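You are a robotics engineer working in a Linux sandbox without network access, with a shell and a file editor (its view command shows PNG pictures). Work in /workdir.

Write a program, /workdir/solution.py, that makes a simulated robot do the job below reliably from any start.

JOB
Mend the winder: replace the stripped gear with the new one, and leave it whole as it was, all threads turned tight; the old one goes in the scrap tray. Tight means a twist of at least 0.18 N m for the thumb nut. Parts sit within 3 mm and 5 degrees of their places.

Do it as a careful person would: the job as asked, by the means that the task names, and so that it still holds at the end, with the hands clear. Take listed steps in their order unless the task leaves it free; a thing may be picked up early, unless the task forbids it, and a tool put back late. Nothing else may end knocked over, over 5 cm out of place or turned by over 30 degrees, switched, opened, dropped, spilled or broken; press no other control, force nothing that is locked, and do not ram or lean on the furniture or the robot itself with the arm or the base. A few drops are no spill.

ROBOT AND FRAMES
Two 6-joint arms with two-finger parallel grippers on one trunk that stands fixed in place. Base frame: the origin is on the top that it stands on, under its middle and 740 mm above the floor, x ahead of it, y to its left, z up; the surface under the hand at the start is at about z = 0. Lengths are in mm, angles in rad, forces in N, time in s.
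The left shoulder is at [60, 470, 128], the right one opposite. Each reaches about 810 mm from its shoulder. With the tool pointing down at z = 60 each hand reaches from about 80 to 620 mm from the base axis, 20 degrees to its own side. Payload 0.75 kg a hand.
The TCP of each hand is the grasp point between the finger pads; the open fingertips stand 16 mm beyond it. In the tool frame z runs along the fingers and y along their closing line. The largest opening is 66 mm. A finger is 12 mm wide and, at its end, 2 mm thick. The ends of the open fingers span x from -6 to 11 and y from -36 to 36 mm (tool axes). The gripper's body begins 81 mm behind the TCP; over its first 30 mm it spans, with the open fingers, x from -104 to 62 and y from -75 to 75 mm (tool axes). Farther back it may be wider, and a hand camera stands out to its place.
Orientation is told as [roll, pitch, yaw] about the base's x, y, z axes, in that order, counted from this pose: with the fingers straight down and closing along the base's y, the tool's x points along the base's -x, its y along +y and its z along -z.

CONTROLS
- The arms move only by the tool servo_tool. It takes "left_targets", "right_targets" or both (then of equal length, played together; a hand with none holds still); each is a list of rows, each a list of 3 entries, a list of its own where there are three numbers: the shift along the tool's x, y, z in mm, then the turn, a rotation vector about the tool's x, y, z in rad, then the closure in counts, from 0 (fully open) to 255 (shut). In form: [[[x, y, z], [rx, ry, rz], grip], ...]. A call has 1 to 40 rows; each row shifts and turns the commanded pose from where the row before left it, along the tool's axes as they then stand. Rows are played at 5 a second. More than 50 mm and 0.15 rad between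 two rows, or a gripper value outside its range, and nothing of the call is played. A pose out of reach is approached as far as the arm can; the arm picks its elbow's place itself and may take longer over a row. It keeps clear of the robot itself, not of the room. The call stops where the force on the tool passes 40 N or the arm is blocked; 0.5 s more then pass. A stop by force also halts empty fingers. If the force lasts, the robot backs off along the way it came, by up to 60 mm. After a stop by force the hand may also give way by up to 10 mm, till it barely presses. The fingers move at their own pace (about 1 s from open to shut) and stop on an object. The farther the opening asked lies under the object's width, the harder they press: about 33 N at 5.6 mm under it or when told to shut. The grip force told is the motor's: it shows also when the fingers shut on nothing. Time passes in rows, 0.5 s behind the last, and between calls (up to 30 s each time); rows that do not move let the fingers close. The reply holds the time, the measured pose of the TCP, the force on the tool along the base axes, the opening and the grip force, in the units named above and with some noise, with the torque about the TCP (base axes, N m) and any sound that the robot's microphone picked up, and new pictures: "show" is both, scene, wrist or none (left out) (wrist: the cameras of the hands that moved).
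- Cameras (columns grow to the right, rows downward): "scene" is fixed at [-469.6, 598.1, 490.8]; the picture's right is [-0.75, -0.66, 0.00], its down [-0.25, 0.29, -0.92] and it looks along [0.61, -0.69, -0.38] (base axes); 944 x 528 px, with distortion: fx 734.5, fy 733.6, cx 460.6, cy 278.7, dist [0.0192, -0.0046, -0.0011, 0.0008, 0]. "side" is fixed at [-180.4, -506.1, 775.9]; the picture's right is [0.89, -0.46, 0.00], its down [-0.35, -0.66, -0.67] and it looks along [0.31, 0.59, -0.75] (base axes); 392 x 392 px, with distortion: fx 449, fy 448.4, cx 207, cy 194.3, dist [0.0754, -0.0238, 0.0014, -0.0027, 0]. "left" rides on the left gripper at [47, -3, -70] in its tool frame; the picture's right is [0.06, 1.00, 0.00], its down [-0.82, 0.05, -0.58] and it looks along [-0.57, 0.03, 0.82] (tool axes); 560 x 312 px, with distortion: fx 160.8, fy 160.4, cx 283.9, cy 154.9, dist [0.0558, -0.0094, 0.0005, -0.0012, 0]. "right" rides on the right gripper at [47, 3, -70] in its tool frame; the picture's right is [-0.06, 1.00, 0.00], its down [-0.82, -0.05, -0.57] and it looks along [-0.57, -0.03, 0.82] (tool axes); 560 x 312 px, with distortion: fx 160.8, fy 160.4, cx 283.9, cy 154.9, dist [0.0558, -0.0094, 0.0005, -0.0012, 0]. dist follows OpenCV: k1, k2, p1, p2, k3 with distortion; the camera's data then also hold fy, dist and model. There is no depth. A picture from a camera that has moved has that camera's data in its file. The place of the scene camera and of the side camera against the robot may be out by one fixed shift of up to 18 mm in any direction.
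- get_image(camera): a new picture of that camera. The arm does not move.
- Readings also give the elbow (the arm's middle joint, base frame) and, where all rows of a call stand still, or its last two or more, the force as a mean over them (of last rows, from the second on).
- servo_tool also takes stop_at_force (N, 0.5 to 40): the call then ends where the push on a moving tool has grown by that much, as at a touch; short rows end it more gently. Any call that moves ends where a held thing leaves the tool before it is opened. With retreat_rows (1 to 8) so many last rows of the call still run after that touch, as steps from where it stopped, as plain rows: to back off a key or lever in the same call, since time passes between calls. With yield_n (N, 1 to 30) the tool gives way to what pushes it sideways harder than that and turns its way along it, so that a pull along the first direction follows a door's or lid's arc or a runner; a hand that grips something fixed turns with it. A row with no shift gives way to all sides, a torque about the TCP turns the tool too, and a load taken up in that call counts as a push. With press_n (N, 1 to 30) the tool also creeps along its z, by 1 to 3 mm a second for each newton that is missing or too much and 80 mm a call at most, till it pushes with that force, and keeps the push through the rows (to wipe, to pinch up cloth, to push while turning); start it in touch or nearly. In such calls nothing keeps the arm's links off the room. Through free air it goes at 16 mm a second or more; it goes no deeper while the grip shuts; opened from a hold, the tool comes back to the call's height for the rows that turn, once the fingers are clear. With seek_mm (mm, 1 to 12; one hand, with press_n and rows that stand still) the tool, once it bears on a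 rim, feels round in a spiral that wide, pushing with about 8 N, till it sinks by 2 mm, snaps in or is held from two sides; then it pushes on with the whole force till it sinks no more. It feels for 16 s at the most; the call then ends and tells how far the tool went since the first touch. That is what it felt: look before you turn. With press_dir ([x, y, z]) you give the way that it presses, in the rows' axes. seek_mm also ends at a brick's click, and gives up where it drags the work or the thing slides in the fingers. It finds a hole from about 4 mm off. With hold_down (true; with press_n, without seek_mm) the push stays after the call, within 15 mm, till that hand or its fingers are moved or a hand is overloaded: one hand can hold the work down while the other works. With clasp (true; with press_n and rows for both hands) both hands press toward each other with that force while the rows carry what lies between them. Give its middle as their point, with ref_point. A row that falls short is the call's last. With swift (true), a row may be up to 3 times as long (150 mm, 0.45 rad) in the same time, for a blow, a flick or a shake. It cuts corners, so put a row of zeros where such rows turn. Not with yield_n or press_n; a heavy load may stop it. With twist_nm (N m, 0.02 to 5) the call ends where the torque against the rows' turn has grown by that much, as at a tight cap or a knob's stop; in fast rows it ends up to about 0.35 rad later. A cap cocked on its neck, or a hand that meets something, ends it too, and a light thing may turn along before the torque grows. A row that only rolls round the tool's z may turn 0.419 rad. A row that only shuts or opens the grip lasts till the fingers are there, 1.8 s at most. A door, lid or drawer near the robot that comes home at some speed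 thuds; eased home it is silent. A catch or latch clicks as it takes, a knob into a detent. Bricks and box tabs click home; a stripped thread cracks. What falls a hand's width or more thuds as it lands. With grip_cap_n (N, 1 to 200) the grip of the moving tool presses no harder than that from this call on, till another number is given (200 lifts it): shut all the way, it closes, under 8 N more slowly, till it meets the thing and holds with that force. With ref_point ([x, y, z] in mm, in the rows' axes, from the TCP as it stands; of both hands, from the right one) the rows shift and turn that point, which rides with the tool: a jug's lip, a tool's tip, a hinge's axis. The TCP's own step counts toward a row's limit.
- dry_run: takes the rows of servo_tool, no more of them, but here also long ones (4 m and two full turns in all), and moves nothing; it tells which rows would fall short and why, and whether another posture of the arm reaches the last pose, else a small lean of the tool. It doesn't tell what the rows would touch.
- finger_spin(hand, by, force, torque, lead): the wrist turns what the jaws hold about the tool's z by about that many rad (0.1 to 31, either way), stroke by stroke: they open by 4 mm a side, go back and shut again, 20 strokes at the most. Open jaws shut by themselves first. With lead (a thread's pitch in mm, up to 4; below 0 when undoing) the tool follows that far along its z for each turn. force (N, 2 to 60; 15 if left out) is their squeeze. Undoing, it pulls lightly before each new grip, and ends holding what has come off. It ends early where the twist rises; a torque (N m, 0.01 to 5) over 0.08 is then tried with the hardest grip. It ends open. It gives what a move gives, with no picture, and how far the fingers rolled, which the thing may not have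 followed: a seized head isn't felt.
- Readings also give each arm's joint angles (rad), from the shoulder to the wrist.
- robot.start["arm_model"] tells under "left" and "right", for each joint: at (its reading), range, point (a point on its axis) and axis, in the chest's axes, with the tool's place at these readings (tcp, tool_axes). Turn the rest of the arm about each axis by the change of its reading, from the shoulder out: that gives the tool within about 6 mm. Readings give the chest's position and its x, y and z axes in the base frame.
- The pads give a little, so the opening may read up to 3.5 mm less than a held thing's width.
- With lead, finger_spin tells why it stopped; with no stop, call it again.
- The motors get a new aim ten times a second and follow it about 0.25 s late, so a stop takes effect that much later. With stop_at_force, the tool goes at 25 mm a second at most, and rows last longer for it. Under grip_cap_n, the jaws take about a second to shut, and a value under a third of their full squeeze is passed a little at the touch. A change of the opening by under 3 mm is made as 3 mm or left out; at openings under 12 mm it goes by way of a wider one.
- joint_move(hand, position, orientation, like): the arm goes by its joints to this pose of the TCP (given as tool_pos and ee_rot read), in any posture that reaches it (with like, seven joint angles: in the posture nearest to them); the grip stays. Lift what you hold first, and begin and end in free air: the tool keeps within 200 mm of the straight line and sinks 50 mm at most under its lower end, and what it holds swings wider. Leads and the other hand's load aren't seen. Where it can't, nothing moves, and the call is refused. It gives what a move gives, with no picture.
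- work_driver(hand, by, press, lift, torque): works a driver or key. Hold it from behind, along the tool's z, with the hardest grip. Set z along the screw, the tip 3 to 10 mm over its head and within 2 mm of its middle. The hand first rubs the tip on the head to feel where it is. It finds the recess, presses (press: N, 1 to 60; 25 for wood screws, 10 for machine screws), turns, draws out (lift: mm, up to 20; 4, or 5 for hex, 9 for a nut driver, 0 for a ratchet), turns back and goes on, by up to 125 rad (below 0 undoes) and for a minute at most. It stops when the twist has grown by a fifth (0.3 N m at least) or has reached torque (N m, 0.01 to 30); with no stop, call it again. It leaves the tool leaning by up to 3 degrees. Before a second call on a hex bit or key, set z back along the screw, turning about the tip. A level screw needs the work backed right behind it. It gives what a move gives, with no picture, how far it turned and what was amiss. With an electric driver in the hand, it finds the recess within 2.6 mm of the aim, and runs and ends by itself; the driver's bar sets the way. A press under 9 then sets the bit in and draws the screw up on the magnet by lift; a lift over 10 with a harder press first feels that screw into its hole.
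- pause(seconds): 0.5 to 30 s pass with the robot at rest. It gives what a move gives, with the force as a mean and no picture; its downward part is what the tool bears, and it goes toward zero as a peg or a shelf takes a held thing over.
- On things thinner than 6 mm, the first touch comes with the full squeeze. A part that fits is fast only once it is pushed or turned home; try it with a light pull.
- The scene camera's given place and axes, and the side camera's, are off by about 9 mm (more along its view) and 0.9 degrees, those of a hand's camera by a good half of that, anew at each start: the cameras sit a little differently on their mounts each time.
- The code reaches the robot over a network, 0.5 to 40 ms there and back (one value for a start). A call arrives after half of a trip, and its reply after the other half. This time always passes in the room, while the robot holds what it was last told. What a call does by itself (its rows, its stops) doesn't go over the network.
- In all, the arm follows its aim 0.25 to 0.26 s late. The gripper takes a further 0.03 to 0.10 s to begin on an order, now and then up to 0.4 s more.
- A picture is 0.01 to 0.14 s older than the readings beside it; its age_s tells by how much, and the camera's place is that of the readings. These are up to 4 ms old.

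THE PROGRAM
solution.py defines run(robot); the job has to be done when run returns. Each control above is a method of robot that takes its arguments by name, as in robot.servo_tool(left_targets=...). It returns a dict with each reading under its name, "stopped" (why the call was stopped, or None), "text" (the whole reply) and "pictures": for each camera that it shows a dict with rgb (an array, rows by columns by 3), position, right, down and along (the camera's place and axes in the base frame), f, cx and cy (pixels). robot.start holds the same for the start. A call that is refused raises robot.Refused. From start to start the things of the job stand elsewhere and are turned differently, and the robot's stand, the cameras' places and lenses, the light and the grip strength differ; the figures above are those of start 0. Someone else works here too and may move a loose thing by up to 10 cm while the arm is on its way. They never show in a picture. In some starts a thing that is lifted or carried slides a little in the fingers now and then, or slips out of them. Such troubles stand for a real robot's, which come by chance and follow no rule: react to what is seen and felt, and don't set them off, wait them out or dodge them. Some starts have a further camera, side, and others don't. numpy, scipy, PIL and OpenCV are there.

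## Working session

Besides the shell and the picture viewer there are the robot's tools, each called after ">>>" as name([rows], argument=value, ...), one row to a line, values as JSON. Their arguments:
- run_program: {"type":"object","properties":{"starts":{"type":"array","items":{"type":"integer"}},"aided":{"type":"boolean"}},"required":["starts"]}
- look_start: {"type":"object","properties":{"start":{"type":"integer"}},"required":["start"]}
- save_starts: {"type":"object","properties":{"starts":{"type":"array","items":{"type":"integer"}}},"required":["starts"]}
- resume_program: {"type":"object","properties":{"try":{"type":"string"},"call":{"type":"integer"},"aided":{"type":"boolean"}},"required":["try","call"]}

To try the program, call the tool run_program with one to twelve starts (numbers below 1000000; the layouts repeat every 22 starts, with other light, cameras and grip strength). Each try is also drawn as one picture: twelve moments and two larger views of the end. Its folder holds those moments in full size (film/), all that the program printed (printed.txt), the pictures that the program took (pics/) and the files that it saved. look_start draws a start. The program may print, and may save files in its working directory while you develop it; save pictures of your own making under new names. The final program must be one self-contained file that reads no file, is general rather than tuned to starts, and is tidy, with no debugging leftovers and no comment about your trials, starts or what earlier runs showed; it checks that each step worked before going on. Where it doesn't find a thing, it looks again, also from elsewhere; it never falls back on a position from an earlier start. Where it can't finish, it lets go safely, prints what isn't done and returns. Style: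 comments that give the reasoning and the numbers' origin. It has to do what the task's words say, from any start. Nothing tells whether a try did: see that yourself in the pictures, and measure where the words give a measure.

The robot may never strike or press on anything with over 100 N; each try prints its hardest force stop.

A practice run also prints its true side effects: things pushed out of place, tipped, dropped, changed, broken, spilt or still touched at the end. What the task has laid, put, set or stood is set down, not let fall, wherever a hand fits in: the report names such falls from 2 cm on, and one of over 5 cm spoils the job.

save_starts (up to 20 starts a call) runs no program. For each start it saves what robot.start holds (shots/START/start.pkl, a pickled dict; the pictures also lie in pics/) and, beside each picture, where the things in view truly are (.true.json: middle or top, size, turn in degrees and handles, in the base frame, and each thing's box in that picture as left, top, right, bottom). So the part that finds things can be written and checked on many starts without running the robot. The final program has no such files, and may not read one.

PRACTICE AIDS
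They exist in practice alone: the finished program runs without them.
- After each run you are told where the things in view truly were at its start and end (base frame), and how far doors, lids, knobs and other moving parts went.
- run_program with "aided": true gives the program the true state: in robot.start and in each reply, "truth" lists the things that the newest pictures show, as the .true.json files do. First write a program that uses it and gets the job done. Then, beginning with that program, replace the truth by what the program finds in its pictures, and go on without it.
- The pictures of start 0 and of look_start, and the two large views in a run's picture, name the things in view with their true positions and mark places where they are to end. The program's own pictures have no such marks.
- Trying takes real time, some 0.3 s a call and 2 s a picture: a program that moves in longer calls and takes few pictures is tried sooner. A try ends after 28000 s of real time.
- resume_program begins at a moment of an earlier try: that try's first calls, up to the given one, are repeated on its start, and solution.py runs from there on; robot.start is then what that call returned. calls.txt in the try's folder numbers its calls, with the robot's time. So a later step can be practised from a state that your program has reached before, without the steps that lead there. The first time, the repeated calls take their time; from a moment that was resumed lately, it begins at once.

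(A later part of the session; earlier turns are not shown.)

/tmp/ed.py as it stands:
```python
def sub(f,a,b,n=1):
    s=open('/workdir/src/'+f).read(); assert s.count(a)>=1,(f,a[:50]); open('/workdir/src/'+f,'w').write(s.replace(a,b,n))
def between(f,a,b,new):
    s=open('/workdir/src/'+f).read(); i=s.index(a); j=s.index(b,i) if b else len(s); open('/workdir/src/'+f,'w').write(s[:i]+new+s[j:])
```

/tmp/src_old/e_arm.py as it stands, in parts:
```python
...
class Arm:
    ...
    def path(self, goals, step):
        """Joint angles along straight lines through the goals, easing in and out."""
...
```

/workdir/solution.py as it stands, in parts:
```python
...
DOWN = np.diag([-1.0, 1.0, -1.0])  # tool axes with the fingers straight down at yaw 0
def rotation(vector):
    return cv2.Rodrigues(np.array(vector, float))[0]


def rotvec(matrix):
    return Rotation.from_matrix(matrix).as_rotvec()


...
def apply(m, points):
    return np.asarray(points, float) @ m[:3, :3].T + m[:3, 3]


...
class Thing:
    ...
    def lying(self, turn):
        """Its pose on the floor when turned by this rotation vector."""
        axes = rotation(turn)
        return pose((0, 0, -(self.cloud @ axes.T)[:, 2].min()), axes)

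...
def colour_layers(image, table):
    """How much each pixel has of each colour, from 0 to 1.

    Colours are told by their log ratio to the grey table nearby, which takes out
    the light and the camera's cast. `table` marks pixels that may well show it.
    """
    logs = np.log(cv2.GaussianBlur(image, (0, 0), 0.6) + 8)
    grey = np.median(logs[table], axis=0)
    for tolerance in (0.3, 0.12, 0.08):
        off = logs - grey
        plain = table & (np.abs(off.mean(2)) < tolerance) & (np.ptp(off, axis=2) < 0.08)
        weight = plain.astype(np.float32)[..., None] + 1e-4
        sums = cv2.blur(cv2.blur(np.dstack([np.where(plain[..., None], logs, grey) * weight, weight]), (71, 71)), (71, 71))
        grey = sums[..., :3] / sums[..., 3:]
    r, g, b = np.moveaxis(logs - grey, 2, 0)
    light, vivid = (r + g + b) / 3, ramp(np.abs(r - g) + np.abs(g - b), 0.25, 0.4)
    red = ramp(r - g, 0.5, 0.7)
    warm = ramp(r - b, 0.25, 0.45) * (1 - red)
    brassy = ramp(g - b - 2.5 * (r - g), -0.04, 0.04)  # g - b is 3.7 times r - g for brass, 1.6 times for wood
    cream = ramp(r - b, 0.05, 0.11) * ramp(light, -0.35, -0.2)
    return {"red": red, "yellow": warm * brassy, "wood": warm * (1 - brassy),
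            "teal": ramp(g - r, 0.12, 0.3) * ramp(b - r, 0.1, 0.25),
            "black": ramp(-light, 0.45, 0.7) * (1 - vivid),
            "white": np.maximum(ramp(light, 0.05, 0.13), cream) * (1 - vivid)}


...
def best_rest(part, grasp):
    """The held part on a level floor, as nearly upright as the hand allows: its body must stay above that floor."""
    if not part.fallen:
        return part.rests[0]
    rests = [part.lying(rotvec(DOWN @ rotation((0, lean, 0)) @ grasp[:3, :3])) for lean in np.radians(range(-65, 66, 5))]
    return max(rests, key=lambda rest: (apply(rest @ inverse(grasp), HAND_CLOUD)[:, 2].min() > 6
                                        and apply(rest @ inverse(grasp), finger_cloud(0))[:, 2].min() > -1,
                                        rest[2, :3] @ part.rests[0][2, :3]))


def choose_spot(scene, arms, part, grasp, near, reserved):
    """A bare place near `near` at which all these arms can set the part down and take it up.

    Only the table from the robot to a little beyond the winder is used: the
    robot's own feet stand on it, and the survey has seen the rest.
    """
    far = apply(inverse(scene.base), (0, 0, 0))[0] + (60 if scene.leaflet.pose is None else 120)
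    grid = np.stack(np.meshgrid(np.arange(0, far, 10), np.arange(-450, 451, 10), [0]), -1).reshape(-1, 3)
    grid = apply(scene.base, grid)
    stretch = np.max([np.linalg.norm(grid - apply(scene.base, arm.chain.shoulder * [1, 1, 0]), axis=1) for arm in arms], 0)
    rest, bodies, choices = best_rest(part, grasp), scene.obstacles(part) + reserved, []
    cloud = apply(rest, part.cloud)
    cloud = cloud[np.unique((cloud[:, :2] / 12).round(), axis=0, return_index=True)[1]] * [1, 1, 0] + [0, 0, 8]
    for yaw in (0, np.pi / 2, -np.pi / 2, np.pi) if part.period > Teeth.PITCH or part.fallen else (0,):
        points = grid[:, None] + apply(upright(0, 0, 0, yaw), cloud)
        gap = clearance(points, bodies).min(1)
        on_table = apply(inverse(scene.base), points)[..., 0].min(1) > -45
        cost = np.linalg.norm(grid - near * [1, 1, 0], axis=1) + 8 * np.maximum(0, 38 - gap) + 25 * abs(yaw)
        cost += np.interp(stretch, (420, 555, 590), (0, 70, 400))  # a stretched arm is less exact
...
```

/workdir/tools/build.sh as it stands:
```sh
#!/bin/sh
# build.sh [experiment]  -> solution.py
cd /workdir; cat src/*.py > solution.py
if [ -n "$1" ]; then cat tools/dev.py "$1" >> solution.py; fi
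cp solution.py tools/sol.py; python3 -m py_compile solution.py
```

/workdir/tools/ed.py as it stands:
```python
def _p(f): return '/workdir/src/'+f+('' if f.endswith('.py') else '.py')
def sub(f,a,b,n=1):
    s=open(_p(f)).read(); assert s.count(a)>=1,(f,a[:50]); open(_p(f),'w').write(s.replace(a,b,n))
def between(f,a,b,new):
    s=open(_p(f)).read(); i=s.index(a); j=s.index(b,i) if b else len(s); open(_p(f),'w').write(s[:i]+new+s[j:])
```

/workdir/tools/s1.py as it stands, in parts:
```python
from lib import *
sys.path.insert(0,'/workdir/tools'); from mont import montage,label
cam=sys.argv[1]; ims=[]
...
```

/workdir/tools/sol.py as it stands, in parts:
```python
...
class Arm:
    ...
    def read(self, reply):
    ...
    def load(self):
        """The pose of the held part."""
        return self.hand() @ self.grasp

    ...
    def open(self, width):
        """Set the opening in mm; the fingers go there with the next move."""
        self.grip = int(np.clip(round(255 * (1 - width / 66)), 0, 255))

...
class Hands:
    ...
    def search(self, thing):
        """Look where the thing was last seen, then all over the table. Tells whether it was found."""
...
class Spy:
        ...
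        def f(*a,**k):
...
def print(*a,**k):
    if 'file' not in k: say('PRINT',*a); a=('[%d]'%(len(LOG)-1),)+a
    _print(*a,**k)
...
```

>>> run_program(starts=[75,76,77,78,79,80,81,82,83,84,85,86], aided=true)

```text
start 75: the program ran to its end; ended at 639 s after 358 calls; force stops 0; side effects: none; picture: runs/031_start75/film.png
truly, at the start (base frame, mm): drive gear middle [285.0, 110.0, 47.0], turned -90.0 degrees; cone gear middle [285.0, 5.0, 44.0], turned -90.0 degrees; new gear middle [215.0, -167.0, 11.0], turned -138.0 degrees; gear cover middle [285.0, 65.0, 37.0], turned -90.0 degrees; thumb nut middle [285.0, 50.0, 65.0], turned -90.0 degrees; crank middle [285.0, 131.0, 88.0], turned -90.0 degrees; yarn cone middle [285.0, 5.0, 99.0], turned -90.0 degrees; winder scrap top [280.0, 340.0, 4.0], turned -90.0 degrees; leaflet middle [492.0, 286.0, 133.0], turned -92.0 degrees; scrap tray middle [280.0, 340.0, 11.0], turned -90.0 degrees
truly, at the end (base frame, mm): drive gear middle [285.0, 110.0, 47.0], turned -90.0 degrees; cone gear middle [285.0, 5.0, 44.0], turned -90.0 degrees; new gear middle [285.0, 50.0, 29.0], turned -108.0 degrees; gear cover middle [286.0, 64.0, 37.0], turned -90.0 degrees; thumb nut middle [285.0, 50.0, 65.0], turned 151.0 degrees; crank middle [285.0, 131.0, 88.0], turned -90.0 degrees; yarn cone middle [285.0, 5.0, 99.0], turned -90.0 degrees; stripped gear middle [283.0, 338.0, 15.0], turned -161.0 degrees; winder scrap top [280.0, 340.0, 4.0], turned -90.0 degrees; scrap tray middle [280.0, 340.0, 11.0], turned -90.0 degrees; leaflet middle [492.0, 286.0, 133.0], turned -92.0 degrees; yarn cake middle [615.0, -455.0, 30.0], turned 180.0 degrees; yarn cake middle [650.0, -560.0,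 30.0], turned 180.0 degrees; yarn cake middle [650.0, -350.0, 30.0], turned 180.0 degrees
[358] The winder is mended.

start 76: the program ran to its end; ended at 576 s after 303 calls; force stops 0; side effects: none; picture: runs/031_start76/film.png
truly, at the start (base frame, mm): drive gear middle [235.0, 160.0, 47.0], turned -90.0 degrees; cone gear middle [235.0, 55.0, 44.0], turned -90.0 degrees; new gear middle [83.0, 199.0, 11.0], turned 103.0 degrees; gear cover middle [235.0, 115.0, 37.0], turned -90.0 degrees; thumb nut middle [235.0, 100.0, 65.0], turned -90.0 degrees; crank middle [235.0, 181.0, 88.0], turned -90.0 degrees; yarn cone middle [235.0, 55.0, 99.0], turned -90.0 degrees; winder scrap top [230.0, 390.0, 4.0], turned -90.0 degrees; scrap tray middle [230.0, 390.0, 11.0], turned -90.0 degrees; leaflet middle [417.0, 214.0, 133.0], turned -90.0 degrees; yarn cake middle [565.0, -405.0, 30.0], turned -180.0 degrees; yarn cake middle [600.0, -510.0, 30.0], turned -180.0 degrees
truly, at the end (base frame, mm): drive gear middle [235.0, 160.0, 47.0], turned -89.0 degrees; cone gear middle [235.0, 55.0, 44.0], turned -90.0 degrees; new gear middle [235.0, 100.0, 29.0], turned -180.0 degrees; gear cover middle [235.0, 114.0, 37.0], turned -90.0 degrees; thumb nut middle [235.0, 100.0, 65.0], turned -39.0 degrees; crank middle [235.0, 181.0, 88.0], turned -89.0 degrees; yarn cone middle [235.0, 55.0, 99.0], turned -90.0 degrees; stripped gear middle [230.0, 390.0, 15.0], turned -145.0 degrees; winder scrap top [230.0, 390.0, 4.0], turned -90.0 degrees; scrap tray middle [230.0, 390.0, 11.0], turned -90.0 degrees; leaflet middle [417.0, 214.0, 133.0], turned -90.0 degrees; yarn cake middle [565.0, -405.0, 30.0], turned -180.0 degrees; yarn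 cake middle [600.0, -510.0, 30.0], turned -180.0 degrees
[303] The winder is mended.

start 77: the program ran to its end; ended at 606 s after 322 calls; force stops 0; side effects: none; picture: runs/031_start77/film.png
truly, at the start (base frame, mm): drive gear middle [285.0, 210.0, 47.0], turned -90.0 degrees; cone gear middle [285.0, 105.0, 44.0], turned -90.0 degrees; new gear middle [251.0, -83.0, 11.0], turned 51.0 degrees; gear cover middle [285.0, 165.0, 37.0], turned -90.0 degrees; thumb nut middle [285.0, 150.0, 65.0], turned -90.0 degrees; crank middle [285.0, 231.0, 88.0], turned -90.0 degrees; yarn cone middle [285.0, 105.0, 99.0], turned -90.0 degrees; winder scrap top [280.0, 440.0, 4.0], turned -90.0 degrees; scrap tray middle [280.0, 440.0, 11.0], turned -90.0 degrees; leaflet middle [598.0, 290.0, 133.0], turned -89.0 degrees; yarn cake middle [615.0, -355.0, 30.0], turned -180.0 degrees
truly, at the end (base frame, mm): drive gear middle [285.0, 210.0, 47.0], turned -91.0 degrees; cone gear middle [285.0, 105.0, 44.0], turned -90.0 degrees; new gear middle [285.0, 150.0, 29.0], turned 126.0 degrees; gear cover middle [285.0, 165.0, 37.0], turned -90.0 degrees; thumb nut middle [285.0, 150.0, 65.0], turned -41.0 degrees; crank middle [285.0, 231.0, 88.0], turned -92.0 degrees; yarn cone middle [285.0, 105.0, 99.0], turned -89.0 degrees; stripped gear middle [280.0, 440.0, 15.0], turned -162.0 degrees; winder scrap top [280.0, 440.0, 4.0], turned -90.0 degrees; scrap tray middle [280.0, 440.0, 11.0], turned -90.0 degrees; leaflet middle [598.0, 290.0, 133.0], turned -89.0 degrees; yarn cake middle [615.0, -355.0, 30.0], turned -180.0 degrees
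[104] While taking the cover off: the cover slipped out of the fingers.
[322] The winder is mended.

start 78: the program ran to its end; ended at 597 s after 308 calls; force stops 0; side effects: none; picture: runs/031_start78/film.png
truly, at the start (base frame, mm): drive gear middle [235.0, 260.0, 47.0], turned -90.0 degrees; cone gear middle [235.0, 155.0, 44.0], turned -90.0 degrees; new gear middle [167.0, -16.0, 11.0], turned -177.0 degrees; gear cover middle [235.0, 215.0, 37.0], turned -90.0 degrees; thumb nut middle [235.0, 200.0, 65.0], turned -90.0 degrees; crank middle [235.0, 281.0, 88.0], turned -90.0 degrees; yarn cone middle [235.0, 155.0, 99.0], turned -90.0 degrees; winder scrap top [230.0, 490.0, 4.0], turned -90.0 degrees; leaflet middle [456.0, 244.0, 133.0], turned -90.0 degrees; scrap tray middle [230.0, 490.0, 11.0], turned -90.0 degrees; yarn cake middle [600.0, -410.0, 30.0], turned -180.0 degrees; yarn cake middle [565.0, -305.0, 30.0], turned -180.0 degrees
truly, at the end (base frame, mm): drive gear middle [235.0, 260.0, 47.0], turned -89.0 degrees; cone gear middle [235.0, 155.0, 44.0], turned -90.0 degrees; new gear middle [235.0, 200.0, 29.0], turned -108.0 degrees; gear cover middle [235.0, 214.0, 37.0], turned -90.0 degrees; thumb nut middle [235.0, 200.0, 65.0], turned -57.0 degrees; crank middle [235.0, 281.0, 88.0], turned -89.0 degrees; yarn cone middle [235.0, 155.0, 99.0], turned -91.0 degrees; stripped gear middle [232.0, 491.0, 15.0], turned -162.0 degrees; winder scrap top [230.0, 490.0, 4.0], turned -90.0 degrees; scrap tray middle [230.0, 490.0, 11.0], turned -90.0 degrees; leaflet middle [456.0, 244.0, 133.0], turned -90.0 degrees; yarn cake middle [600.0, -410.0, 30.0], turned -180.0 degrees; yarn cake middle [565.0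, -305.0, 30.0], turned -180.0 degrees
[308] The winder is mended.

start 79: the program ran to its end; ended at 601 s after 323 calls; force stops 0; side effects: none; picture: runs/031_start79/film.png
truly, at the start (base frame, mm): drive gear middle [135.0, 60.0, 47.0], turned -90.0 degrees; cone gear middle [135.0, -45.0, 44.0], turned -90.0 degrees; new gear middle [239.0, -108.0, 11.0], turned -31.0 degrees; gear cover middle [135.0, 15.0, 37.0], turned -90.0 degrees; thumb nut middle [135.0, 0.0, 65.0], turned -90.0 degrees; crank middle [135.0, 81.0, 88.0], turned -90.0 degrees; yarn cone middle [135.0, -45.0, 99.0], turned -90.0 degrees; winder scrap top [130.0, 290.0, 4.0], turned -90.0 degrees; leaflet middle [344.0, 176.0, 133.0], turned -95.0 degrees; scrap tray middle [130.0, 290.0, 11.0], turned -90.0 degrees
truly, at the end (base frame, mm): drive gear middle [135.0, 60.0, 47.0], turned -92.0 degrees; cone gear middle [135.0, -45.0, 44.0], turned -89.0 degrees; new gear middle [135.0, 0.0, 29.0], turned 72.0 degrees; gear cover middle [135.0, 15.0, 37.0], turned -91.0 degrees; thumb nut middle [135.0, 0.0, 65.0], turned -70.0 degrees; crank middle [135.0, 81.0, 88.0], turned -90.0 degrees; yarn cone middle [135.0, -45.0, 99.0], turned -89.0 degrees; stripped gear middle [124.0, 286.0, 15.0], turned -18.0 degrees; winder scrap top [130.0, 290.0, 4.0], turned -90.0 degrees; yarn cake middle [465.0, -505.0, 30.0], turned 180.0 degrees; yarn cake middle [500.0, -400.0, 30.0], turned 180.0 degrees; leaflet middle [344.0, 176.0, 133.0], turned -95.0 degrees; yarn cake middle [500.0, -610.0, 30.0], turned 180.0 degrees; scrap tray middle [130.0, 290.0, 11.0], turned -90.0 degrees
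[323] The winder is mended.

start 80: the program ran to its end; ended at 597 s after 336 calls; force stops 0; side effects: none; picture: runs/031_start80/film.png
truly, at the start (base frame, mm): drive gear middle [235.0, 110.0, 47.0], turned -90.0 degrees; cone gear middle [235.0, 5.0, 44.0], turned -90.0 degrees; new gear middle [135.0, -220.0, 11.0], turned 176.0 degrees; gear cover middle [235.0, 65.0, 37.0], turned -90.0 degrees; thumb nut middle [235.0, 50.0, 65.0], turned -90.0 degrees; crank middle [235.0, 131.0, 88.0], turned -90.0 degrees; yarn cone middle [235.0, 5.0, 99.0], turned -90.0 degrees; winder scrap top [230.0, 340.0, 4.0], turned -90.0 degrees; leaflet middle [463.0, 216.0, 133.0], turned -88.0 degrees; scrap tray middle [230.0, 340.0, 11.0], turned -90.0 degrees; yarn cake middle [600.0, -350.0, 30.0], turned 180.0 degrees
truly, at the end (base frame, mm): drive gear middle [235.0, 110.0, 47.0], turned -91.0 degrees; cone gear middle [235.0, 5.0, 44.0], turned -90.0 degrees; new gear middle [235.0, 50.0, 29.0], turned -37.0 degrees; gear cover middle [235.0, 64.0, 37.0], turned -90.0 degrees; thumb nut middle [235.0, 50.0, 65.0], turned 33.0 degrees; crank middle [235.0, 131.0, 88.0], turned -91.0 degrees; yarn cone middle [235.0, 5.0, 99.0], turned -90.0 degrees; stripped gear middle [232.0, 342.0, 15.0], turned -144.0 degrees; winder scrap top [230.0, 340.0, 4.0], turned -90.0 degrees; scrap tray middle [230.0, 340.0, 11.0], turned -90.0 degrees; leaflet middle [463.0, 216.0, 133.0], turned -88.0 degrees; yarn cake middle [565.0, -455.0, 30.0], turned 180.0 degrees; yarn cake middle [600.0, -560.0, 30.0], turned 180.0 degrees; yarn cake middle [600.0, -350.0, 30.0], turned 180.0 degrees
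[336] The winder is mended.

start 81: the program ran to its end; ended at 568 s after 300 calls; force stops 0; side effects: none; picture: runs/031_start81/film.png
truly, at the start (base frame, mm): drive gear middle [285.0, 210.0, 47.0], turned -90.0 degrees; cone gear middle [285.0, 105.0, 44.0], turned -90.0 degrees; new gear middle [125.0, 14.0, 11.0], turned -83.0 degrees; gear cover middle [285.0, 165.0, 37.0], turned -90.0 degrees; thumb nut middle [285.0, 150.0, 65.0], turned -90.0 degrees; crank middle [285.0, 231.0, 88.0], turned -90.0 degrees; yarn cone middle [285.0, 105.0, 99.0], turned -90.0 degrees; winder scrap top [280.0, 440.0, 4.0], turned -90.0 degrees; leaflet middle [508.0, 288.0, 133.0], turned -83.0 degrees; scrap tray middle [280.0, 440.0, 11.0], turned -90.0 degrees; yarn cake middle [615.0, -355.0, 30.0], turned -180.0 degrees
truly, at the end (base frame, mm): drive gear middle [285.0, 210.0, 47.0], turned -90.0 degrees; cone gear middle [285.0, 105.0, 44.0], turned -90.0 degrees; new gear middle [285.0, 150.0, 29.0], turned 18.0 degrees; gear cover middle [286.0, 164.0, 37.0], turned -90.0 degrees; thumb nut middle [285.0, 150.0, 65.0], turned -48.0 degrees; crank middle [285.0, 231.0, 88.0], turned -90.0 degrees; yarn cone middle [285.0, 105.0, 99.0], turned -90.0 degrees; stripped gear middle [283.0, 441.0, 15.0], turned -161.0 degrees; winder scrap top [280.0, 440.0, 4.0], turned -90.0 degrees; scrap tray middle [280.0, 440.0, 11.0], turned -90.0 degrees; leaflet middle [508.0, 288.0, 133.0], turned -83.0 degrees; yarn cake middle [615.0, -355.0, 30.0], turned -180.0 degrees
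[300] The winder is mended.

start 82: the program ran to its end; ended at 606 s after 312 calls; force stops 0; side effects: none; picture: runs/031_start82/film.png
truly, at the start (base frame, mm): drive gear middle [135.0, 60.0, 47.0], turned -90.0 degrees; cone gear middle [135.0, -45.0, 44.0], turned -90.0 degrees; new gear middle [203.0, -205.0, 11.0], turned -74.0 degrees; gear cover middle [135.0, 15.0, 37.0], turned -90.0 degrees; thumb nut middle [135.0, 0.0, 65.0], turned -90.0 degrees; crank middle [135.0, 81.0, 88.0], turned -90.0 degrees; yarn cone middle [135.0, -45.0, 99.0], turned -90.0 degrees; winder scrap top [130.0, 290.0, 4.0], turned -90.0 degrees; leaflet middle [456.0, 218.0, 133.0], turned -82.0 degrees; scrap tray middle [130.0, 290.0, 11.0], turned -90.0 degrees; yarn cake middle [500.0, -400.0, 30.0], turned 180.0 degrees
truly, at the end (base frame, mm): drive gear middle [135.0, 60.0, 47.0], turned -89.0 degrees; cone gear middle [135.0, -45.0, 44.0], turned -90.0 degrees; new gear middle [135.0, 0.0, 29.0], turned 36.0 degrees; gear cover middle [135.0, 14.0, 37.0], turned -90.0 degrees; thumb nut middle [135.0, 0.0, 65.0], turned -50.0 degrees; crank middle [135.0, 81.0, 88.0], turned -89.0 degrees; yarn cone middle [135.0, -45.0, 99.0], turned -90.0 degrees; stripped gear middle [129.0, 290.0, 15.0], turned -18.0 degrees; winder scrap top [130.0, 290.0, 4.0], turned -90.0 degrees; yarn cake middle [465.0, -505.0, 30.0], turned 180.0 degrees; yarn cake middle [500.0, -400.0, 30.0], turned 180.0 degrees; leaflet middle [456.0, 218.0, 133.0], turned -82.0 degrees; yarn cake middle [500.0, -610.0, 30.0], turned 180.0 degrees; scrap tray middle [130.0, 290.0, 11.0], turned -90.0 degrees
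[312] The winder is mended.

start 83: the program ran to its end; ended at 607 s after 294 calls; force stops 0; side effects: none; picture: runs/031_start83/film.png
truly, at the start (base frame, mm): cone gear middle [235.0, 105.0, 44.0], turned -90.0 degrees; new gear middle [117.0, 39.0, 11.0], turned 57.0 degrees; gear cover middle [235.0, 165.0, 37.0], turned -90.0 degrees; thumb nut middle [235.0, 150.0, 65.0], turned -90.0 degrees; crank middle [235.0, 231.0, 88.0], turned -90.0 degrees; yarn cone middle [235.0, 105.0, 99.0], turned -90.0 degrees; winder scrap top [230.0, 440.0, 4.0], turned -90.0 degrees; scrap tray middle [230.0, 440.0, 11.0], turned -90.0 degrees; yarn cake middle [565.0, -355.0, 30.0], turned -180.0 degrees; yarn cake middle [600.0, -460.0, 30.0], turned -180.0 degrees; leaflet middle [467.0, 170.0, 133.0], turned -110.0 degrees
truly, at the end (base frame, mm): cone gear middle [235.0, 105.0, 44.0], turned -90.0 degrees; new gear middle [235.0, 150.0, 29.0], turned 143.0 degrees; gear cover middle [235.0, 165.0, 37.0], turned -90.0 degrees; thumb nut middle [235.0, 150.0, 65.0], turned -55.0 degrees; crank middle [235.0, 232.0, 88.0], turned -90.0 degrees; yarn cone middle [235.0, 105.0, 99.0], turned -90.0 degrees; stripped gear middle [233.0, 441.0, 15.0], turned -142.0 degrees; winder scrap top [230.0, 440.0, 4.0], turned -90.0 degrees; scrap tray middle [230.0, 440.0, 11.0], turned -90.0 degrees; leaflet middle [467.0, 170.0, 133.0], turned -110.0 degrees; yarn cake middle [565.0, -355.0, 30.0], turned -180.0 degrees; yarn cake middle [600.0, -460.0, 30.0], turned -180.0 degrees
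[294] The winder is mended.

start 84: the program ran to its end; ended at 626 s after 314 calls; force stops 0; side effects: none; picture: runs/031_start84/film.png
truly, at the start (base frame, mm): drive gear middle [235.0, 160.0, 47.0], turned -90.0 degrees; cone gear middle [235.0, 55.0, 44.0], turned -90.0 degrees; new gear middle [143.0, -187.0, 11.0], turned -100.0 degrees; gear cover middle [235.0, 115.0, 37.0], turned -90.0 degrees; thumb nut middle [235.0, 100.0, 65.0], turned -90.0 degrees; crank middle [235.0, 181.0, 88.0], turned -90.0 degrees; yarn cone middle [235.0, 55.0, 99.0], turned -90.0 degrees; winder scrap top [230.0, 390.0, 4.0], turned -90.0 degrees; scrap tray middle [230.0, 390.0, 11.0], turned -90.0 degrees; leaflet middle [483.0, 199.0, 133.0], turned -103.0 degrees; yarn cake middle [565.0, -405.0, 30.0], turned -180.0 degrees; yarn cake middle [600.0, -510.0, 30.0], turned -180.0 degrees
truly, at the end (base frame, mm): drive gear middle [235.0, 160.0, 47.0], turned -88.0 degrees; cone gear middle [235.0, 55.0, 44.0], turned -91.0 degrees; new gear middle [235.0, 100.0, 29.0], turned 37.0 degrees; gear cover middle [234.0, 115.0, 37.0], turned -90.0 degrees; thumb nut middle [235.0, 100.0, 65.0], turned -66.0 degrees; crank middle [235.0, 181.0, 88.0], turned -90.0 degrees; yarn cone middle [235.0, 55.0, 99.0], turned -90.0 degrees; stripped gear middle [231.0, 390.0, 15.0], turned -161.0 degrees; winder scrap top [230.0, 390.0, 4.0], turned -90.0 degrees; scrap tray middle [230.0, 390.0, 11.0], turned -90.0 degrees; yarn cake middle [565.0, -405.0, 30.0], turned -180.0 degrees; leaflet middle [483.0, 199.0, 133.0], turned -103.0 degrees; yarn cake middle [600.0, -510.0, 30.0], turned -180.0 degrees; yarn cake middle [600.0, -300.0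, 30.0], turned -180.0 degrees
[13] While bringing the new gear within reach: the new gear has moved.
[314] The winder is mended.

start 85: the program ran to its end; ended at 650 s after 327 calls; force stops 0; side effects: none; picture: runs/031_start85/film.png
truly, at the start (base frame, mm): drive gear middle [285.0, 210.0, 47.0], turned -90.0 degrees; cone gear middle [285.0, 105.0, 44.0], turned -90.0 degrees; new gear middle [234.0, -78.0, 11.0], turned -16.0 degrees; gear cover middle [285.0, 165.0, 37.0], turned -90.0 degrees; thumb nut middle [285.0, 150.0, 65.0], turned -90.0 degrees; crank middle [285.0, 231.0, 88.0], turned -90.0 degrees; yarn cone middle [285.0, 105.0, 99.0], turned -90.0 degrees; winder scrap top [280.0, 440.0, 4.0], turned -90.0 degrees; scrap tray middle [280.0, 440.0, 11.0], turned -90.0 degrees; leaflet middle [509.0, 368.0, 133.0], turned -104.0 degrees; yarn cake middle [615.0, -355.0, 30.0], turned -180.0 degrees
truly, at the end (base frame, mm): drive gear middle [285.0, 210.0, 47.0], turned -87.0 degrees; new gear middle [285.0, 150.0, 29.0], turned 53.0 degrees; gear cover middle [284.0, 165.0, 37.0], turned -90.0 degrees; thumb nut middle [285.0, 150.0, 65.0], turned 103.0 degrees; crank middle [285.0, 231.0, 88.0], turned -90.0 degrees; yarn cone middle [285.0, 105.0, 99.0], turned -90.0 degrees; stripped gear middle [286.0, 443.0, 15.0], turned -161.0 degrees; winder scrap top [280.0, 440.0, 4.0], turned -90.0 degrees; scrap tray middle [280.0, 440.0, 11.0], turned -90.0 degrees; leaflet middle [509.0, 368.0, 133.0], turned -104.0 degrees
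[327] The winder is mended.

start 86: the program ran to its end; ended at 615 s after 320 calls; force stops 0; side effects: none; picture: runs/031_start86/film.png
truly, at the start (base frame, mm): drive gear middle [235.0, 260.0, 47.0], turned -90.0 degrees; cone gear middle [235.0, 155.0, 44.0], turned -90.0 degrees; new gear middle [143.0, -25.0, 11.0], turned -3.0 degrees; gear cover middle [235.0, 215.0, 37.0], turned -90.0 degrees; thumb nut middle [235.0, 200.0, 65.0], turned -90.0 degrees; crank middle [235.0, 281.0, 88.0], turned -90.0 degrees; yarn cone middle [235.0, 155.0, 99.0], turned -90.0 degrees; winder scrap top [230.0, 490.0, 4.0], turned -90.0 degrees; leaflet middle [447.0, 227.0, 133.0], turned -96.0 degrees; scrap tray middle [230.0, 490.0, 11.0], turned -90.0 degrees; yarn cake middle [600.0, -410.0, 30.0], turned -180.0 degrees; yarn cake middle [565.0, -305.0, 30.0], turned -180.0 degrees
truly, at the end (base frame, mm): drive gear middle [235.0, 260.0, 47.0], turned -91.0 degrees; cone gear middle [235.0, 155.0, 44.0], turned -98.0 degrees; new gear middle [235.0, 200.0, 29.0], turned 72.0 degrees; gear cover middle [235.0, 216.0, 37.0], turned -90.0 degrees; thumb nut middle [235.0, 200.0, 65.0], turned -57.0 degrees; crank middle [235.0, 281.0, 88.0], turned -90.0 degrees; yarn cone middle [235.0, 155.0, 99.0], turned -90.0 degrees; stripped gear middle [233.0, 492.0, 15.0], turned -124.0 degrees; winder scrap top [230.0, 490.0, 4.0], turned -90.0 degrees; scrap tray middle [230.0, 490.0, 11.0], turned -90.0 degrees; leaflet middle [447.0, 227.0, 133.0], turned -96.0 degrees; yarn cake middle [600.0, -410.0, 30.0], turned -180.0 degrees; yarn cake middle [565.0, -305.0, 30.0], turned -180.0 degrees
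[320] The winder is mended.
```

```bash
cd /workdir; python3 - <<'E'
import pickle,glob,re,numpy as np
for d in sorted(glob.glob('/workdir/runs/031_*')+glob.glob('/workdir/runs/029_*')):
    T=open(d+'/trace.txt').read().split('\n')
    i0=next(i for i,l in enumerate(T) if '===== screwing' in l); i1=next(i for i,l in enumerate(T) if '===== fitting the crank' in l)
    rolls=[(int(re.match(r'\[(\d+)\]',l).group(1)),float(l.split()[2]),l.split()[3],float(re.search(r'Tz (\S+)',l).group(1))) for l in T[i0:i1] if ' roll ' in l]
    k=max(i for i,r in enumerate(rolls) if r[1]==-0.15)
    L=pickle.load(open(d+'/log.pkl','rb'))
    def nut(c): 
        t=[t for t in L[c]['out'].get('truth',[]) if t['name']=='thumb nut']; return t[0]['yaw'] if t else None
    print(d[-11:],' '.join('%.2f(%s)'%(r[3],nut(r[0])) for r in rolls[k:]), 'maxF',max(np.linalg.norm(e['out'].get(s+'_ft_force',[0,0,0])) for e in L for s in('left','right')).round(), set(e['out'].get('heard') for e in L))
E
```

```text
029_start53 -0.01(45.0) -0.27(-48.0) -0.05(-48.0) 0.09(-48.0) 0.32(-48.0) maxF 32.0 {None, 'snap', 'pop'}
029_start64 0.02(54.0) -0.32(-35.0) -0.10(-35.0) 0.14(-35.0) 0.24(-35.0) 0.34(-35.0) maxF 31.0 {None, 'snap', 'pop'}
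029_start65 0.03(40.0) -0.18(-66.0) 0.00(-66.0) 0.06(-66.0) 0.31(-66.0) maxF 30.0 {None, 'snap', 'pop'}
029_start66 0.01(23.0) -0.28(-70.0) -0.12(-70.0) 0.10(-70.0) 0.33(-70.0) maxF 28.0 {None, 'snap', 'pop'}
029_start67 0.10(43.0) -0.22(-45.0) -0.14(-45.0) 0.12(-45.0) 0.33(-45.0) 0.41(-45.0) maxF 36.0 {None, 'snap', 'pop'}
029_start68 0.04(48.0) -0.33(-54.0) -0.11(-54.0) 0.12(-54.0) 0.19(-54.0) 0.36(-54.0) maxF 28.0 {None, 'snap', 'pop'}
029_start69 -0.02(-173.0) -0.26(94.0) 0.01(94.0) 0.13(94.0) 0.27(94.0) maxF 29.0 {None, 'snap', 'pop'}
029_start70 0.06(48.0) -0.25(-44.0) -0.08(-44.0) 0.11(-44.0) 0.24(-44.0) 0.29(-44.0) 0.45(-44.0) maxF 31.0 {None, 'snap', 'pop'}
029_start71 0.00(44.0) -0.18(-53.0) -0.02(-53.0) 0.21(-53.0) 0.32(-53.0) maxF 29.0 {None, 'snap', 'pop'}
029_start72 0.02(47.0) -0.24(-55.0) 0.00(-55.0) 0.23(-55.0) 0.32(-55.0) maxF 31.0 {None, 'snap', 'pop'}
029_start73 0.00(25.0) -0.14(-67.0) -0.01(-67.0) 0.21(-67.0) 0.36(-67.0) maxF 31.0 {None, 'snap', 'pop'}
029_start74 0.01(21.0) -0.30(-73.0) -0.15(-73.0) 0.12(-73.0) 0.28(-73.0) 0.27(-74.0) 0.35(-74.0) maxF 32.0 {None, 'snap', 'pop'}
031_start75 0.08(-101.0) -0.25(151.0) -0.02(151.0) 0.23(151.0) 0.33(151.0) 0.34(151.0) 0.38(151.0) maxF 31.0 {None, 'snap', 'pop'}
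031_start76 0.04(39.0) -0.20(-38.0) 0.04(-38.0) 0.20(-38.0) 0.28(-38.0) 0.27(-39.0) 0.32(-39.0) maxF 25.0 {None, 'snap', 'pop'}
031_start77 0.06(51.0) -0.19(-41.0) 0.02(-41.0) 0.12(-41.0) 0.34(-41.0) maxF 32.0 {None, 'snap', 'pop'}
031_start78 0.13(56.0) -0.17(-57.0) -0.04(-57.0) 0.24(-57.0) 0.41(-57.0) maxF 29.0 {None, 'snap', 'pop'}
031_start79 0.08(26.0) -0.27(-69.0) -0.13(-69.0) 0.07(-69.0) 0.31(-69.0) 0.31(-70.0) 0.35(-70.0) 0.40(-70.0) maxF 29.0 {None, 'snap', 'pop'}
031_start80 0.00(145.0) -0.24(33.0) -0.13(33.0) -0.03(33.0) 0.20(33.0) 0.38(33.0) maxF 30.0 {None, 'snap', 'pop'}
031_start81 0.07(50.0) -0.18(-48.0) 0.04(-48.0) 0.25(-48.0) 0.39(-48.0) maxF 29.0 {None, 'snap', 'pop'}
031_start82 0.01(61.0) -0.22(-50.0) -0.10(-50.0) 0.14(-50.0) 0.34(-50.0) maxF 31.0 {None, 'snap', 'pop'}
031_start83 0.02(48.0) -0.21(-54.0) 0.03(-54.0) 0.25(-54.0) 0.29(-55.0) 0.31(-55.0) maxF 28.0 {None, 'snap', 'pop'}
031_start84 -0.01(42.0) -0.21(-64.0) -0.11(-64.0) 0.09(-64.0) 0.21(-64.0) 0.21(-65.0) 0.26(-65.0) 0.30(-66.0) maxF 36.0 {None, 'snap', 'pop'}
031_start85 0.04(-161.0) -0.16(103.0) -0.03(103.0) 0.21(103.0) 0.41(103.0) maxF 35.0 {None, 'snap', 'pop'}
031_start86 0.06(55.0) -0.18(-57.0) 0.00(-57.0) 0.24(-57.0) 0.37(-57.0) maxF 28.0 {None, 'snap', 'pop'}
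```

```bash
cd /workdir/tools; cat > /tmp/ed1.py <<'E'
import sys; sys.path.insert(0,'/workdir/tools')
from ed import *
sub('f_look','''        sums = cv2.blur(cv2.blur(np.dstack([np.where(plain[..., None], logs, grey) * weight, weight]), (71, 71)), (71, 71))
''','''        sums = np.dstack([np.where(plain[..., None], logs, grey) * weight, weight])
        sums = cv2.blur(cv2.blur(sums, (71, 71)), (71, 71))
''')
sub('h_plan','''    rests = [part.lying(rotvec(DOWN @ rotation((0, lean, 0)) @ grasp[:3, :3])) for lean in np.radians(range(-65, 66, 5))]
''','''    leans = np.radians(range(-65, 66, 5))
    rests = [part.lying(rotvec(DOWN @ rotation((0, lean, 0)) @ grasp[:3, :3])) for lean in leans]
''')
sub('h_plan','''    stretch = np.max([np.linalg.norm(grid - apply(scene.base, arm.chain.shoulder * [1, 1, 0]), axis=1) for arm in arms], 0)
''','''    feet = [apply(scene.base, arm.chain.shoulder * [1, 1, 0]) for arm in arms]
    stretch = np.max([np.linalg.norm(grid - foot, axis=1) for foot in feet], 0)
''')
E
python3 /tmp/ed1.py; cd ..; tools/build.sh; awk 'length>120' solution.py | wc -l; grep -n -i -E "trial|run[s]? [0-9]|start [0-9]|debug|todo|open\(|truth|pickle" solution.py; grep -n -B3 "^# -----" solution.py | head -80
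```

```text
0
1093:    def open(self, width):
1098:        self.open(width)
1701:        arm.open(part.opening)
1986:        arm.open(0)
2003:        arm.open(part.opening)
14-import numpy as np
15-from scipy.spatial.transform import Rotation
16-
17:# ---------------------------------------------------------------- poses
--
110-    return hand @ pose((0, 0, -distance))
111-
112-
113:# ---------------------------------------------------------------- solids
--
309-    return nearest
310-
311-
312:# ---------------------------------------------------------------- the things
--
547-# the fingers and a camera on either side of it. The wrist stands above them.
548-HAND_CLOUD = np.vstack([Box((-30, 30), (-75, 75), (-116, -81)).cloud(), Box((30, 64), (-16, 16), (-104, -64)).cloud(),
549-                        Box((-104, -30), (-28, 28), (-160, -105)).cloud(), Round(48, (-230, -125)).cloud()])
550:# ---------------------------------------------------------------- pictures
--
731-        elif best.match > GOOD_MATCH:
732-            break
733-    return best
734:# ---------------------------------------------------------------- arms
--
1099-        self.send([STILL], **options)
1100-
1101-
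1102:# ---------------------------------------------------------------- finding things
--
1224-    return best, place @ rest
1225-
1226-
1227:# ---------------------------------------------------------------- what is known, and what is seen
--
1392-        arm.slid = fit.match < GOOD_MATCH or not part.well_held(arm.grasp)
1393-
1394-
1395:# ---------------------------------------------------------------- planning
--
1548-    return max(choices, key=lambda choice: choice[0])[1] if choices else None
1549-
1550-
1551:# ---------------------------------------------------------------- looking and handling
--
1870-            self.look()
1871-
1872-
1873:# ---------------------------------------------------------------- the job
```

```bash
cd /workdir; for r in 031_start84 029_start69; do grep -E "roll -0\.0[12]|roll -0.15" runs/$r/trace.txt | tail -7 | cut -c1-130; echo; done; cat > solution.py <<'E'
import numpy as np
def run(robot):
    def step(a,n=3):
        o=robot.servo_tool(left_targets=[[[0,0,0],[0,0,-a],255]]+[[[0,0,0],[0,0,0],255]]*n,show='none')
        y=[t['yaw'] for t in o['truth'] if t['name']=='thumb nut']
        return '%.2f/%.3f/%s'%(o['left_ft_torque'][2],o['left_joint angles'][6],y and y[0])
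    print('hold',[step(0) for _ in range(4)])
    print('undo',' '.join(step(0.006) for _ in range(26)))
    print('free back',' '.join(step(0.02) for _ in range(8)))
    print('free forth',' '.join(step(-0.02) for _ in range(5)))
E
```

```text
[250] roll -0.15 True hand [ 0.4 -0.6 77.4] yaw 1.45 w 25.1 F [-0.8 -1.3  0.1] Tz -0.01
[252] roll -0.01 True hand [-0.5 -0.4 77.1] yaw -0.47 w 24.8 F [-0.2 -0.1 -0.1] Tz -0.11
[253] roll -0.01 True hand [-0.5 -0.4 77.1] yaw -0.47 w 24.8 F [-3.   3.9  0.2] Tz 0.09
[254] roll -0.01 True hand [-0.5 -0.4 77.1] yaw -0.48 w 24.8 F [-1.3  2.8  0.3] Tz 0.21
[255] roll -0.01 True hand [-0.5 -0.4 77.1] yaw -0.49 w 24.8 F [-2.7  2.4  0.1] Tz 0.21
[256] roll -0.01 True hand [-0.4 -0.4 77.1] yaw -0.51 w 24.8 F [-0.8  2.4 -0.5] Tz 0.26
[257] roll -0.01 True hand [-0.4 -0.4 77. ] yaw -0.52 w 24.8 F [ 0.5 -3.   0.3] Tz 0.30

[246] roll -0.15 True hand [ 0.4  0.9 81.3] yaw 1.44 w 25.1 F [-3.4  4.9  3.4] Tz 0.00
[252] roll -0.15 True hand [ 0.2 -0.1 82.2] yaw 1.44 w 24.8 F [  3.7 -10.5   0.4] Tz 0.02
[258] roll -0.15 True hand [ 0.  -1.  80.8] yaw 1.46 w 24.8 F [-3.9  4.5  3.8] Tz 0.03
[263] roll -0.15 True hand [ 0.3  0.6 78.7] yaw 1.45 w 25.1 F [-3.2  8.4  0.2] Tz -0.02
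[265] roll -0.01 True hand [ 0.1  0.8 78.4] yaw -0.27 w 24.8 F [ 0.8 -1.8 -1.9] Tz 0.01
[266] roll -0.01 True hand [ 0.1  0.8 78.4] yaw -0.27 w 24.8 F [-2.3  4.  -2.1] Tz 0.13
[267] roll -0.01 True hand [ 0.1  0.8 78.4] yaw -0.28 w 24.8 F [-0.1 -0.4 -0.1] Tz 0.27
```

>>> resume_program(try="031_start84", call=257, aided=true)

```text
start 84: the program ran to its end; ended at 601 s after 43 calls; force stops 0; side effects: winder nut is still touched; picture: runs/032_start84/film.png
truly, at the start (base frame, mm): drive gear middle [235.0, 160.0, 47.0], turned -90.0 degrees; cone gear middle [235.0, 55.0, 44.0], turned -90.0 degrees; new gear middle [143.0, -187.0, 11.0], turned -100.0 degrees; gear cover middle [235.0, 115.0, 37.0], turned -90.0 degrees; thumb nut middle [235.0, 100.0, 65.0], turned -90.0 degrees; crank middle [235.0, 181.0, 88.0], turned -90.0 degrees; yarn cone middle [235.0, 55.0, 99.0], turned -90.0 degrees; winder scrap top [230.0, 390.0, 4.0], turned -90.0 degrees; scrap tray middle [230.0, 390.0, 11.0], turned -90.0 degrees; leaflet middle [483.0, 199.0, 133.0], turned -103.0 degrees; yarn cake middle [565.0, -405.0, 30.0], turned -180.0 degrees; yarn cake middle [600.0, -510.0, 30.0], turned -180.0 degrees
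truly, at the end (base frame, mm): drive gear middle [235.0, 160.0, 47.0], turned -90.0 degrees; cone gear middle [235.0, 55.0, 44.0], turned -90.0 degrees; new gear middle [235.0, 100.0, 29.0], turned 37.0 degrees; gear cover middle [234.0, 115.0, 37.0], turned -90.0 degrees; thumb nut middle [235.0, 100.0, 65.0], turned -54.0 degrees; crank middle [340.0, 262.0, 20.0], turned -90.0 degrees; yarn cone middle [116.0, 31.0, 41.0], turned -90.0 degrees; stripped gear middle [231.0, 390.0, 15.0], turned -161.0 degrees; winder scrap top [230.0, 390.0, 4.0], turned -90.0 degrees; leaflet middle [483.0, 199.0, 133.0], turned -103.0 degrees; scrap tray middle [230.0, 390.0, 11.0], turned -90.0 degrees; yarn cake middle [565.0, -405.0, 30.0], turned -180.0 degrees; yarn cake middle [600.0, -510.0, 30.0], turned -180.0 degrees; yarn cake middle [600.0, -300.0, 30.0], turned -180.0 degrees
hold ['0.27/0.620/-66.0', '0.22/0.618/-66.0', '0.21/0.616/-66.0', '0.18/0.614/-66.0']
undo 0.10/0.614/-66.0 -0.05/0.614/-66.0 -0.02/0.614/-66.0 -0.16/0.614/-66.0 -0.25/0.614/-66.0 -0.21/0.616/-66.0 -0.20/0.627/-65.0 -0.18/0.628/-65.0 -0.25/0.637/-65.0 -0.27/0.646/-64.0 -0.24/0.648/-64.0 -0.19/0.661/-63.0 -0.10/0.663/-63.0 -0.23/0.665/-63.0 -0.20/0.679/-63.0 -0.22/0.682/-62.0 -0.18/0.688/-62.0 -0.09/0.696/-62.0 -0.14/0.702/-61.0 -0.20/0.709/-61.0 -0.14/0.716/-61.0 -0.13/0.717/-60.0 -0.12/0.724/-60.0 -0.16/0.731/-60.0 -0.11/0.740/-59.0 -0.16/0.749/-59.0
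free back -0.05/0.770/-58.0 -0.15/0.787/-56.0 0.00/0.810/-55.0 -0.11/0.831/-54.0 -0.08/0.850/-53.0 -0.09/0.871/-52.0 -0.08/0.890/-51.0 -0.10/0.911/-49.0
free forth 0.09/0.904/-50.0 0.03/0.881/-51.0 0.02/0.862/-52.0 0.05/0.840/-53.0 0.08/0.824/-54.0
```

>>> resume_program(try="029_start69", call=267, aided=true)

```text
start 69: the program ran to its end; ended at 574 s after 43 calls; force stops 0; side effects: winder nut is still touched; picture: runs/033_start69/film.png
truly, at the start (base frame, mm): drive gear middle [235.0, 160.0, 47.0], turned -90.0 degrees; cone gear middle [235.0, 55.0, 44.0], turned -90.0 degrees; new gear middle [130.0, -173.0, 11.0], turned 71.0 degrees; gear cover middle [235.0, 115.0, 37.0], turned -90.0 degrees; thumb nut middle [235.0, 100.0, 65.0], turned -90.0 degrees; crank middle [235.0, 181.0, 88.0], turned -90.0 degrees; yarn cone middle [235.0, 55.0, 99.0], turned -90.0 degrees; winder scrap top [230.0, 390.0, 4.0], turned -90.0 degrees; leaflet middle [422.0, 244.0, 133.0], turned -88.0 degrees; scrap tray middle [230.0, 390.0, 11.0], turned -90.0 degrees; yarn cake middle [565.0, -405.0, 30.0], turned -180.0 degrees; yarn cake middle [600.0, -510.0, 30.0], turned -180.0 degrees
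truly, at the end (base frame, mm): drive gear middle [235.0, 160.0, 47.0], turned -90.0 degrees; cone gear middle [235.0, 55.0, 44.0], turned -90.0 degrees; new gear middle [235.0, 100.0, 29.0], turned 143.0 degrees; gear cover middle [235.0, 114.0, 37.0], turned -90.0 degrees; thumb nut middle [235.0, 100.0, 65.0], turned 104.0 degrees; crank middle [206.0, 275.0, 20.0], turned 0.0 degrees; yarn cone middle [128.0, -73.0, 41.0], turned -90.0 degrees; stripped gear middle [231.0, 388.0, 15.0], turned -160.0 degrees; winder scrap top [230.0, 390.0, 4.0], turned -90.0 degrees; leaflet middle [422.0, 244.0, 133.0], turned -88.0 degrees; scrap tray middle [230.0, 390.0, 11.0], turned -90.0 degrees; yarn cake middle [565.0, -405.0, 30.0], turned -180.0 degrees; yarn cake middle [600.0, -510.0, 30.0], turned -180.0 degrees
hold ['0.21/0.869/94.0', '0.27/0.867/94.0', '0.23/0.867/94.0', '0.16/0.866/94.0']
undo 0.17/0.866/94.0 0.10/0.864/94.0 0.01/0.864/94.0 -0.10/0.866/94.0 -0.10/0.866/94.0 -0.22/0.867/94.0 -0.19/0.874/94.0 -0.17/0.874/94.0 -0.23/0.881/94.0 -0.25/0.888/94.0 -0.29/0.895/94.0 -0.27/0.899/94.0 -0.24/0.908/95.0 -0.20/0.920/95.0 -0.21/0.922/95.0 -0.21/0.934/96.0 -0.15/0.935/96.0 -0.21/0.939/96.0 -0.13/0.953/97.0 -0.15/0.958/97.0 -0.15/0.967/98.0 -0.10/0.967/98.0 -0.10/0.976/98.0 -0.12/0.986/99.0 -0.09/0.986/99.0 -0.08/0.998/100.0
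free back -0.05/1.019/101.0 -0.06/1.044/102.0 -0.03/1.059/103.0 -0.05/1.080/104.0 -0.05/1.100/106.0 -0.11/1.119/107.0 -0.07/1.140/108.0 -0.05/1.162/109.0
free forth 0.04/1.148/108.0 0.04/1.129/107.0 0.01/1.108/106.0 0.06/1.089/105.0 0.04/1.070/104.0
```

```bash
cd /workdir; cat > solution.py <<'E'
import numpy as np
def run(robot):
    def step(a,n=1):
        o=robot.servo_tool(left_targets=[[[0,0,0],[0,0,-a],255]]+[[[0,0,0],[0,0,0],255]]*n,show='none')
        y=[t['yaw'] for t in o['truth'] if t['name']=='thumb nut']
        return '%.2f/%.3f/%s%s%s'%(o['left_ft_torque'][2],o['left_joint angles'][6],y and y[0],' '+o['heard'] if o.get('heard') else '',' STOP' if o['stopped'] else '')
    print('tighten',' '.join(step(-0.015) for _ in range(70)))
E
```

```text
(no output)
```

>>> resume_program(try="031_start84", call=257, aided=true)

```text
start 84: the program ran to its end; ended at 609 s after 70 calls; force stops 0; side effects: winder nut is still touched; picture: runs/034_start84/film.png
truly, at the start (base frame, mm): drive gear middle [235.0, 160.0, 47.0], turned -90.0 degrees; cone gear middle [235.0, 55.0, 44.0], turned -90.0 degrees; new gear middle [143.0, -187.0, 11.0], turned -100.0 degrees; gear cover middle [235.0, 115.0, 37.0], turned -90.0 degrees; thumb nut middle [235.0, 100.0, 65.0], turned -90.0 degrees; crank middle [235.0, 181.0, 88.0], turned -90.0 degrees; yarn cone middle [235.0, 55.0, 99.0], turned -90.0 degrees; winder scrap top [230.0, 390.0, 4.0], turned -90.0 degrees; scrap tray middle [230.0, 390.0, 11.0], turned -90.0 degrees; leaflet middle [483.0, 199.0, 133.0], turned -103.0 degrees; yarn cake middle [565.0, -405.0, 30.0], turned -180.0 degrees; yarn cake middle [600.0, -510.0, 30.0], turned -180.0 degrees
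truly, at the end (base frame, mm): drive gear middle [235.0, 160.0, 47.0], turned -90.0 degrees; cone gear middle [235.0, 55.0, 44.0], turned -90.0 degrees; gear cover middle [234.0, 115.0, 37.0], turned -90.0 degrees; thumb nut middle [235.0, 100.0, 64.0], turned -73.0 degrees; crank middle [340.0, 262.0, 20.0], turned -90.0 degrees; yarn cone middle [116.0, 31.0, 41.0], turned -90.0 degrees; stripped gear middle [231.0, 390.0, 15.0], turned -161.0 degrees; winder scrap top [230.0, 390.0, 4.0], turned -90.0 degrees; leaflet middle [483.0, 199.0, 133.0], turned -103.0 degrees; scrap tray middle [230.0, 390.0, 11.0], turned -90.0 degrees; yarn cake middle [565.0, -405.0, 30.0], turned -180.0 degrees; yarn cake middle [600.0, -510.0, 30.0], turned -180.0 degrees; yarn cake middle [600.0, -300.0, 30.0], turned -180.0 degrees
tighten 0.31/0.606/-66.0 0.31/0.592/-66.0 0.30/0.579/-67.0 0.42/0.574/-67.0 0.43/0.562/-67.0 0.36/0.538/-68.0 0.44/0.527/-68.0 0.37/0.510/-69.0 0.50/0.501/-69.0 0.51/0.489/-69.0 0.51/0.473/-70.0 0.54/0.459/-70.0 0.47/0.438/-71.0 0.47/0.431/-71.0 0.49/0.417/-71.0 0.50/0.401/-71.0 0.58/0.391/-71.0 0.43/0.367/-71.0 0.50/0.347/-71.0 0.46/0.337/-71.0 0.48/0.318/-71.0 0.48/0.307/-71.0 0.52/0.293/-71.0 0.48/0.276/-71.0 0.45/0.258/-72.0 0.44/0.244/-72.0 0.44/0.230/-72.0 0.40/0.208/-72.0 0.23/0.185/-72.0 0.25/0.169/-72.0 0.31/0.155/-72.0 0.20/0.134/-72.0 0.17/0.122/-72.0 0.20/0.112/-72.0 0.21/0.093/-72.0 0.28/0.087/-72.0 0.21/0.066/-72.0 0.34/0.058/-72.0 0.37/0.044/-72.0 0.32/0.030/-72.0 0.35/0.014/-72.0 0.38/0.000/-72.0 0.38/-0.010/-72.0 0.41/-0.021/-72.0 0.41/-0.042/-72.0 0.45/-0.054/-72.0 0.39/-0.066/-73.0 0.43/-0.086/-73.0 0.43/-0.098/-73.0 0.44/-0.115/-73.0 0.48/-0.126/-73.0 0.28/-0.157/-73.0 0.29/-0.168/-73.0 0.40/-0.182/-73.0 0.38/-0.195/-73.0 -0.05/-0.234/-73.0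 0.05/-0.243/-73.0 0.04/-0.260/-73.0 0.14/-0.271/-73.0 0.14/-0.288/-73.0 0.16/-0.300/-73.0 0.16/-0.318/-73.0 0.18/-0.333/-73.0 0.18/-0.347/-73.0 0.14/-0.358/-73.0 0.19/-0.370/-73.0 0.07/-0.394/-73.0 0.19/-0.403/-73.0 0.20/-0.414/-73.0 0.24/-0.424/-73.0
```

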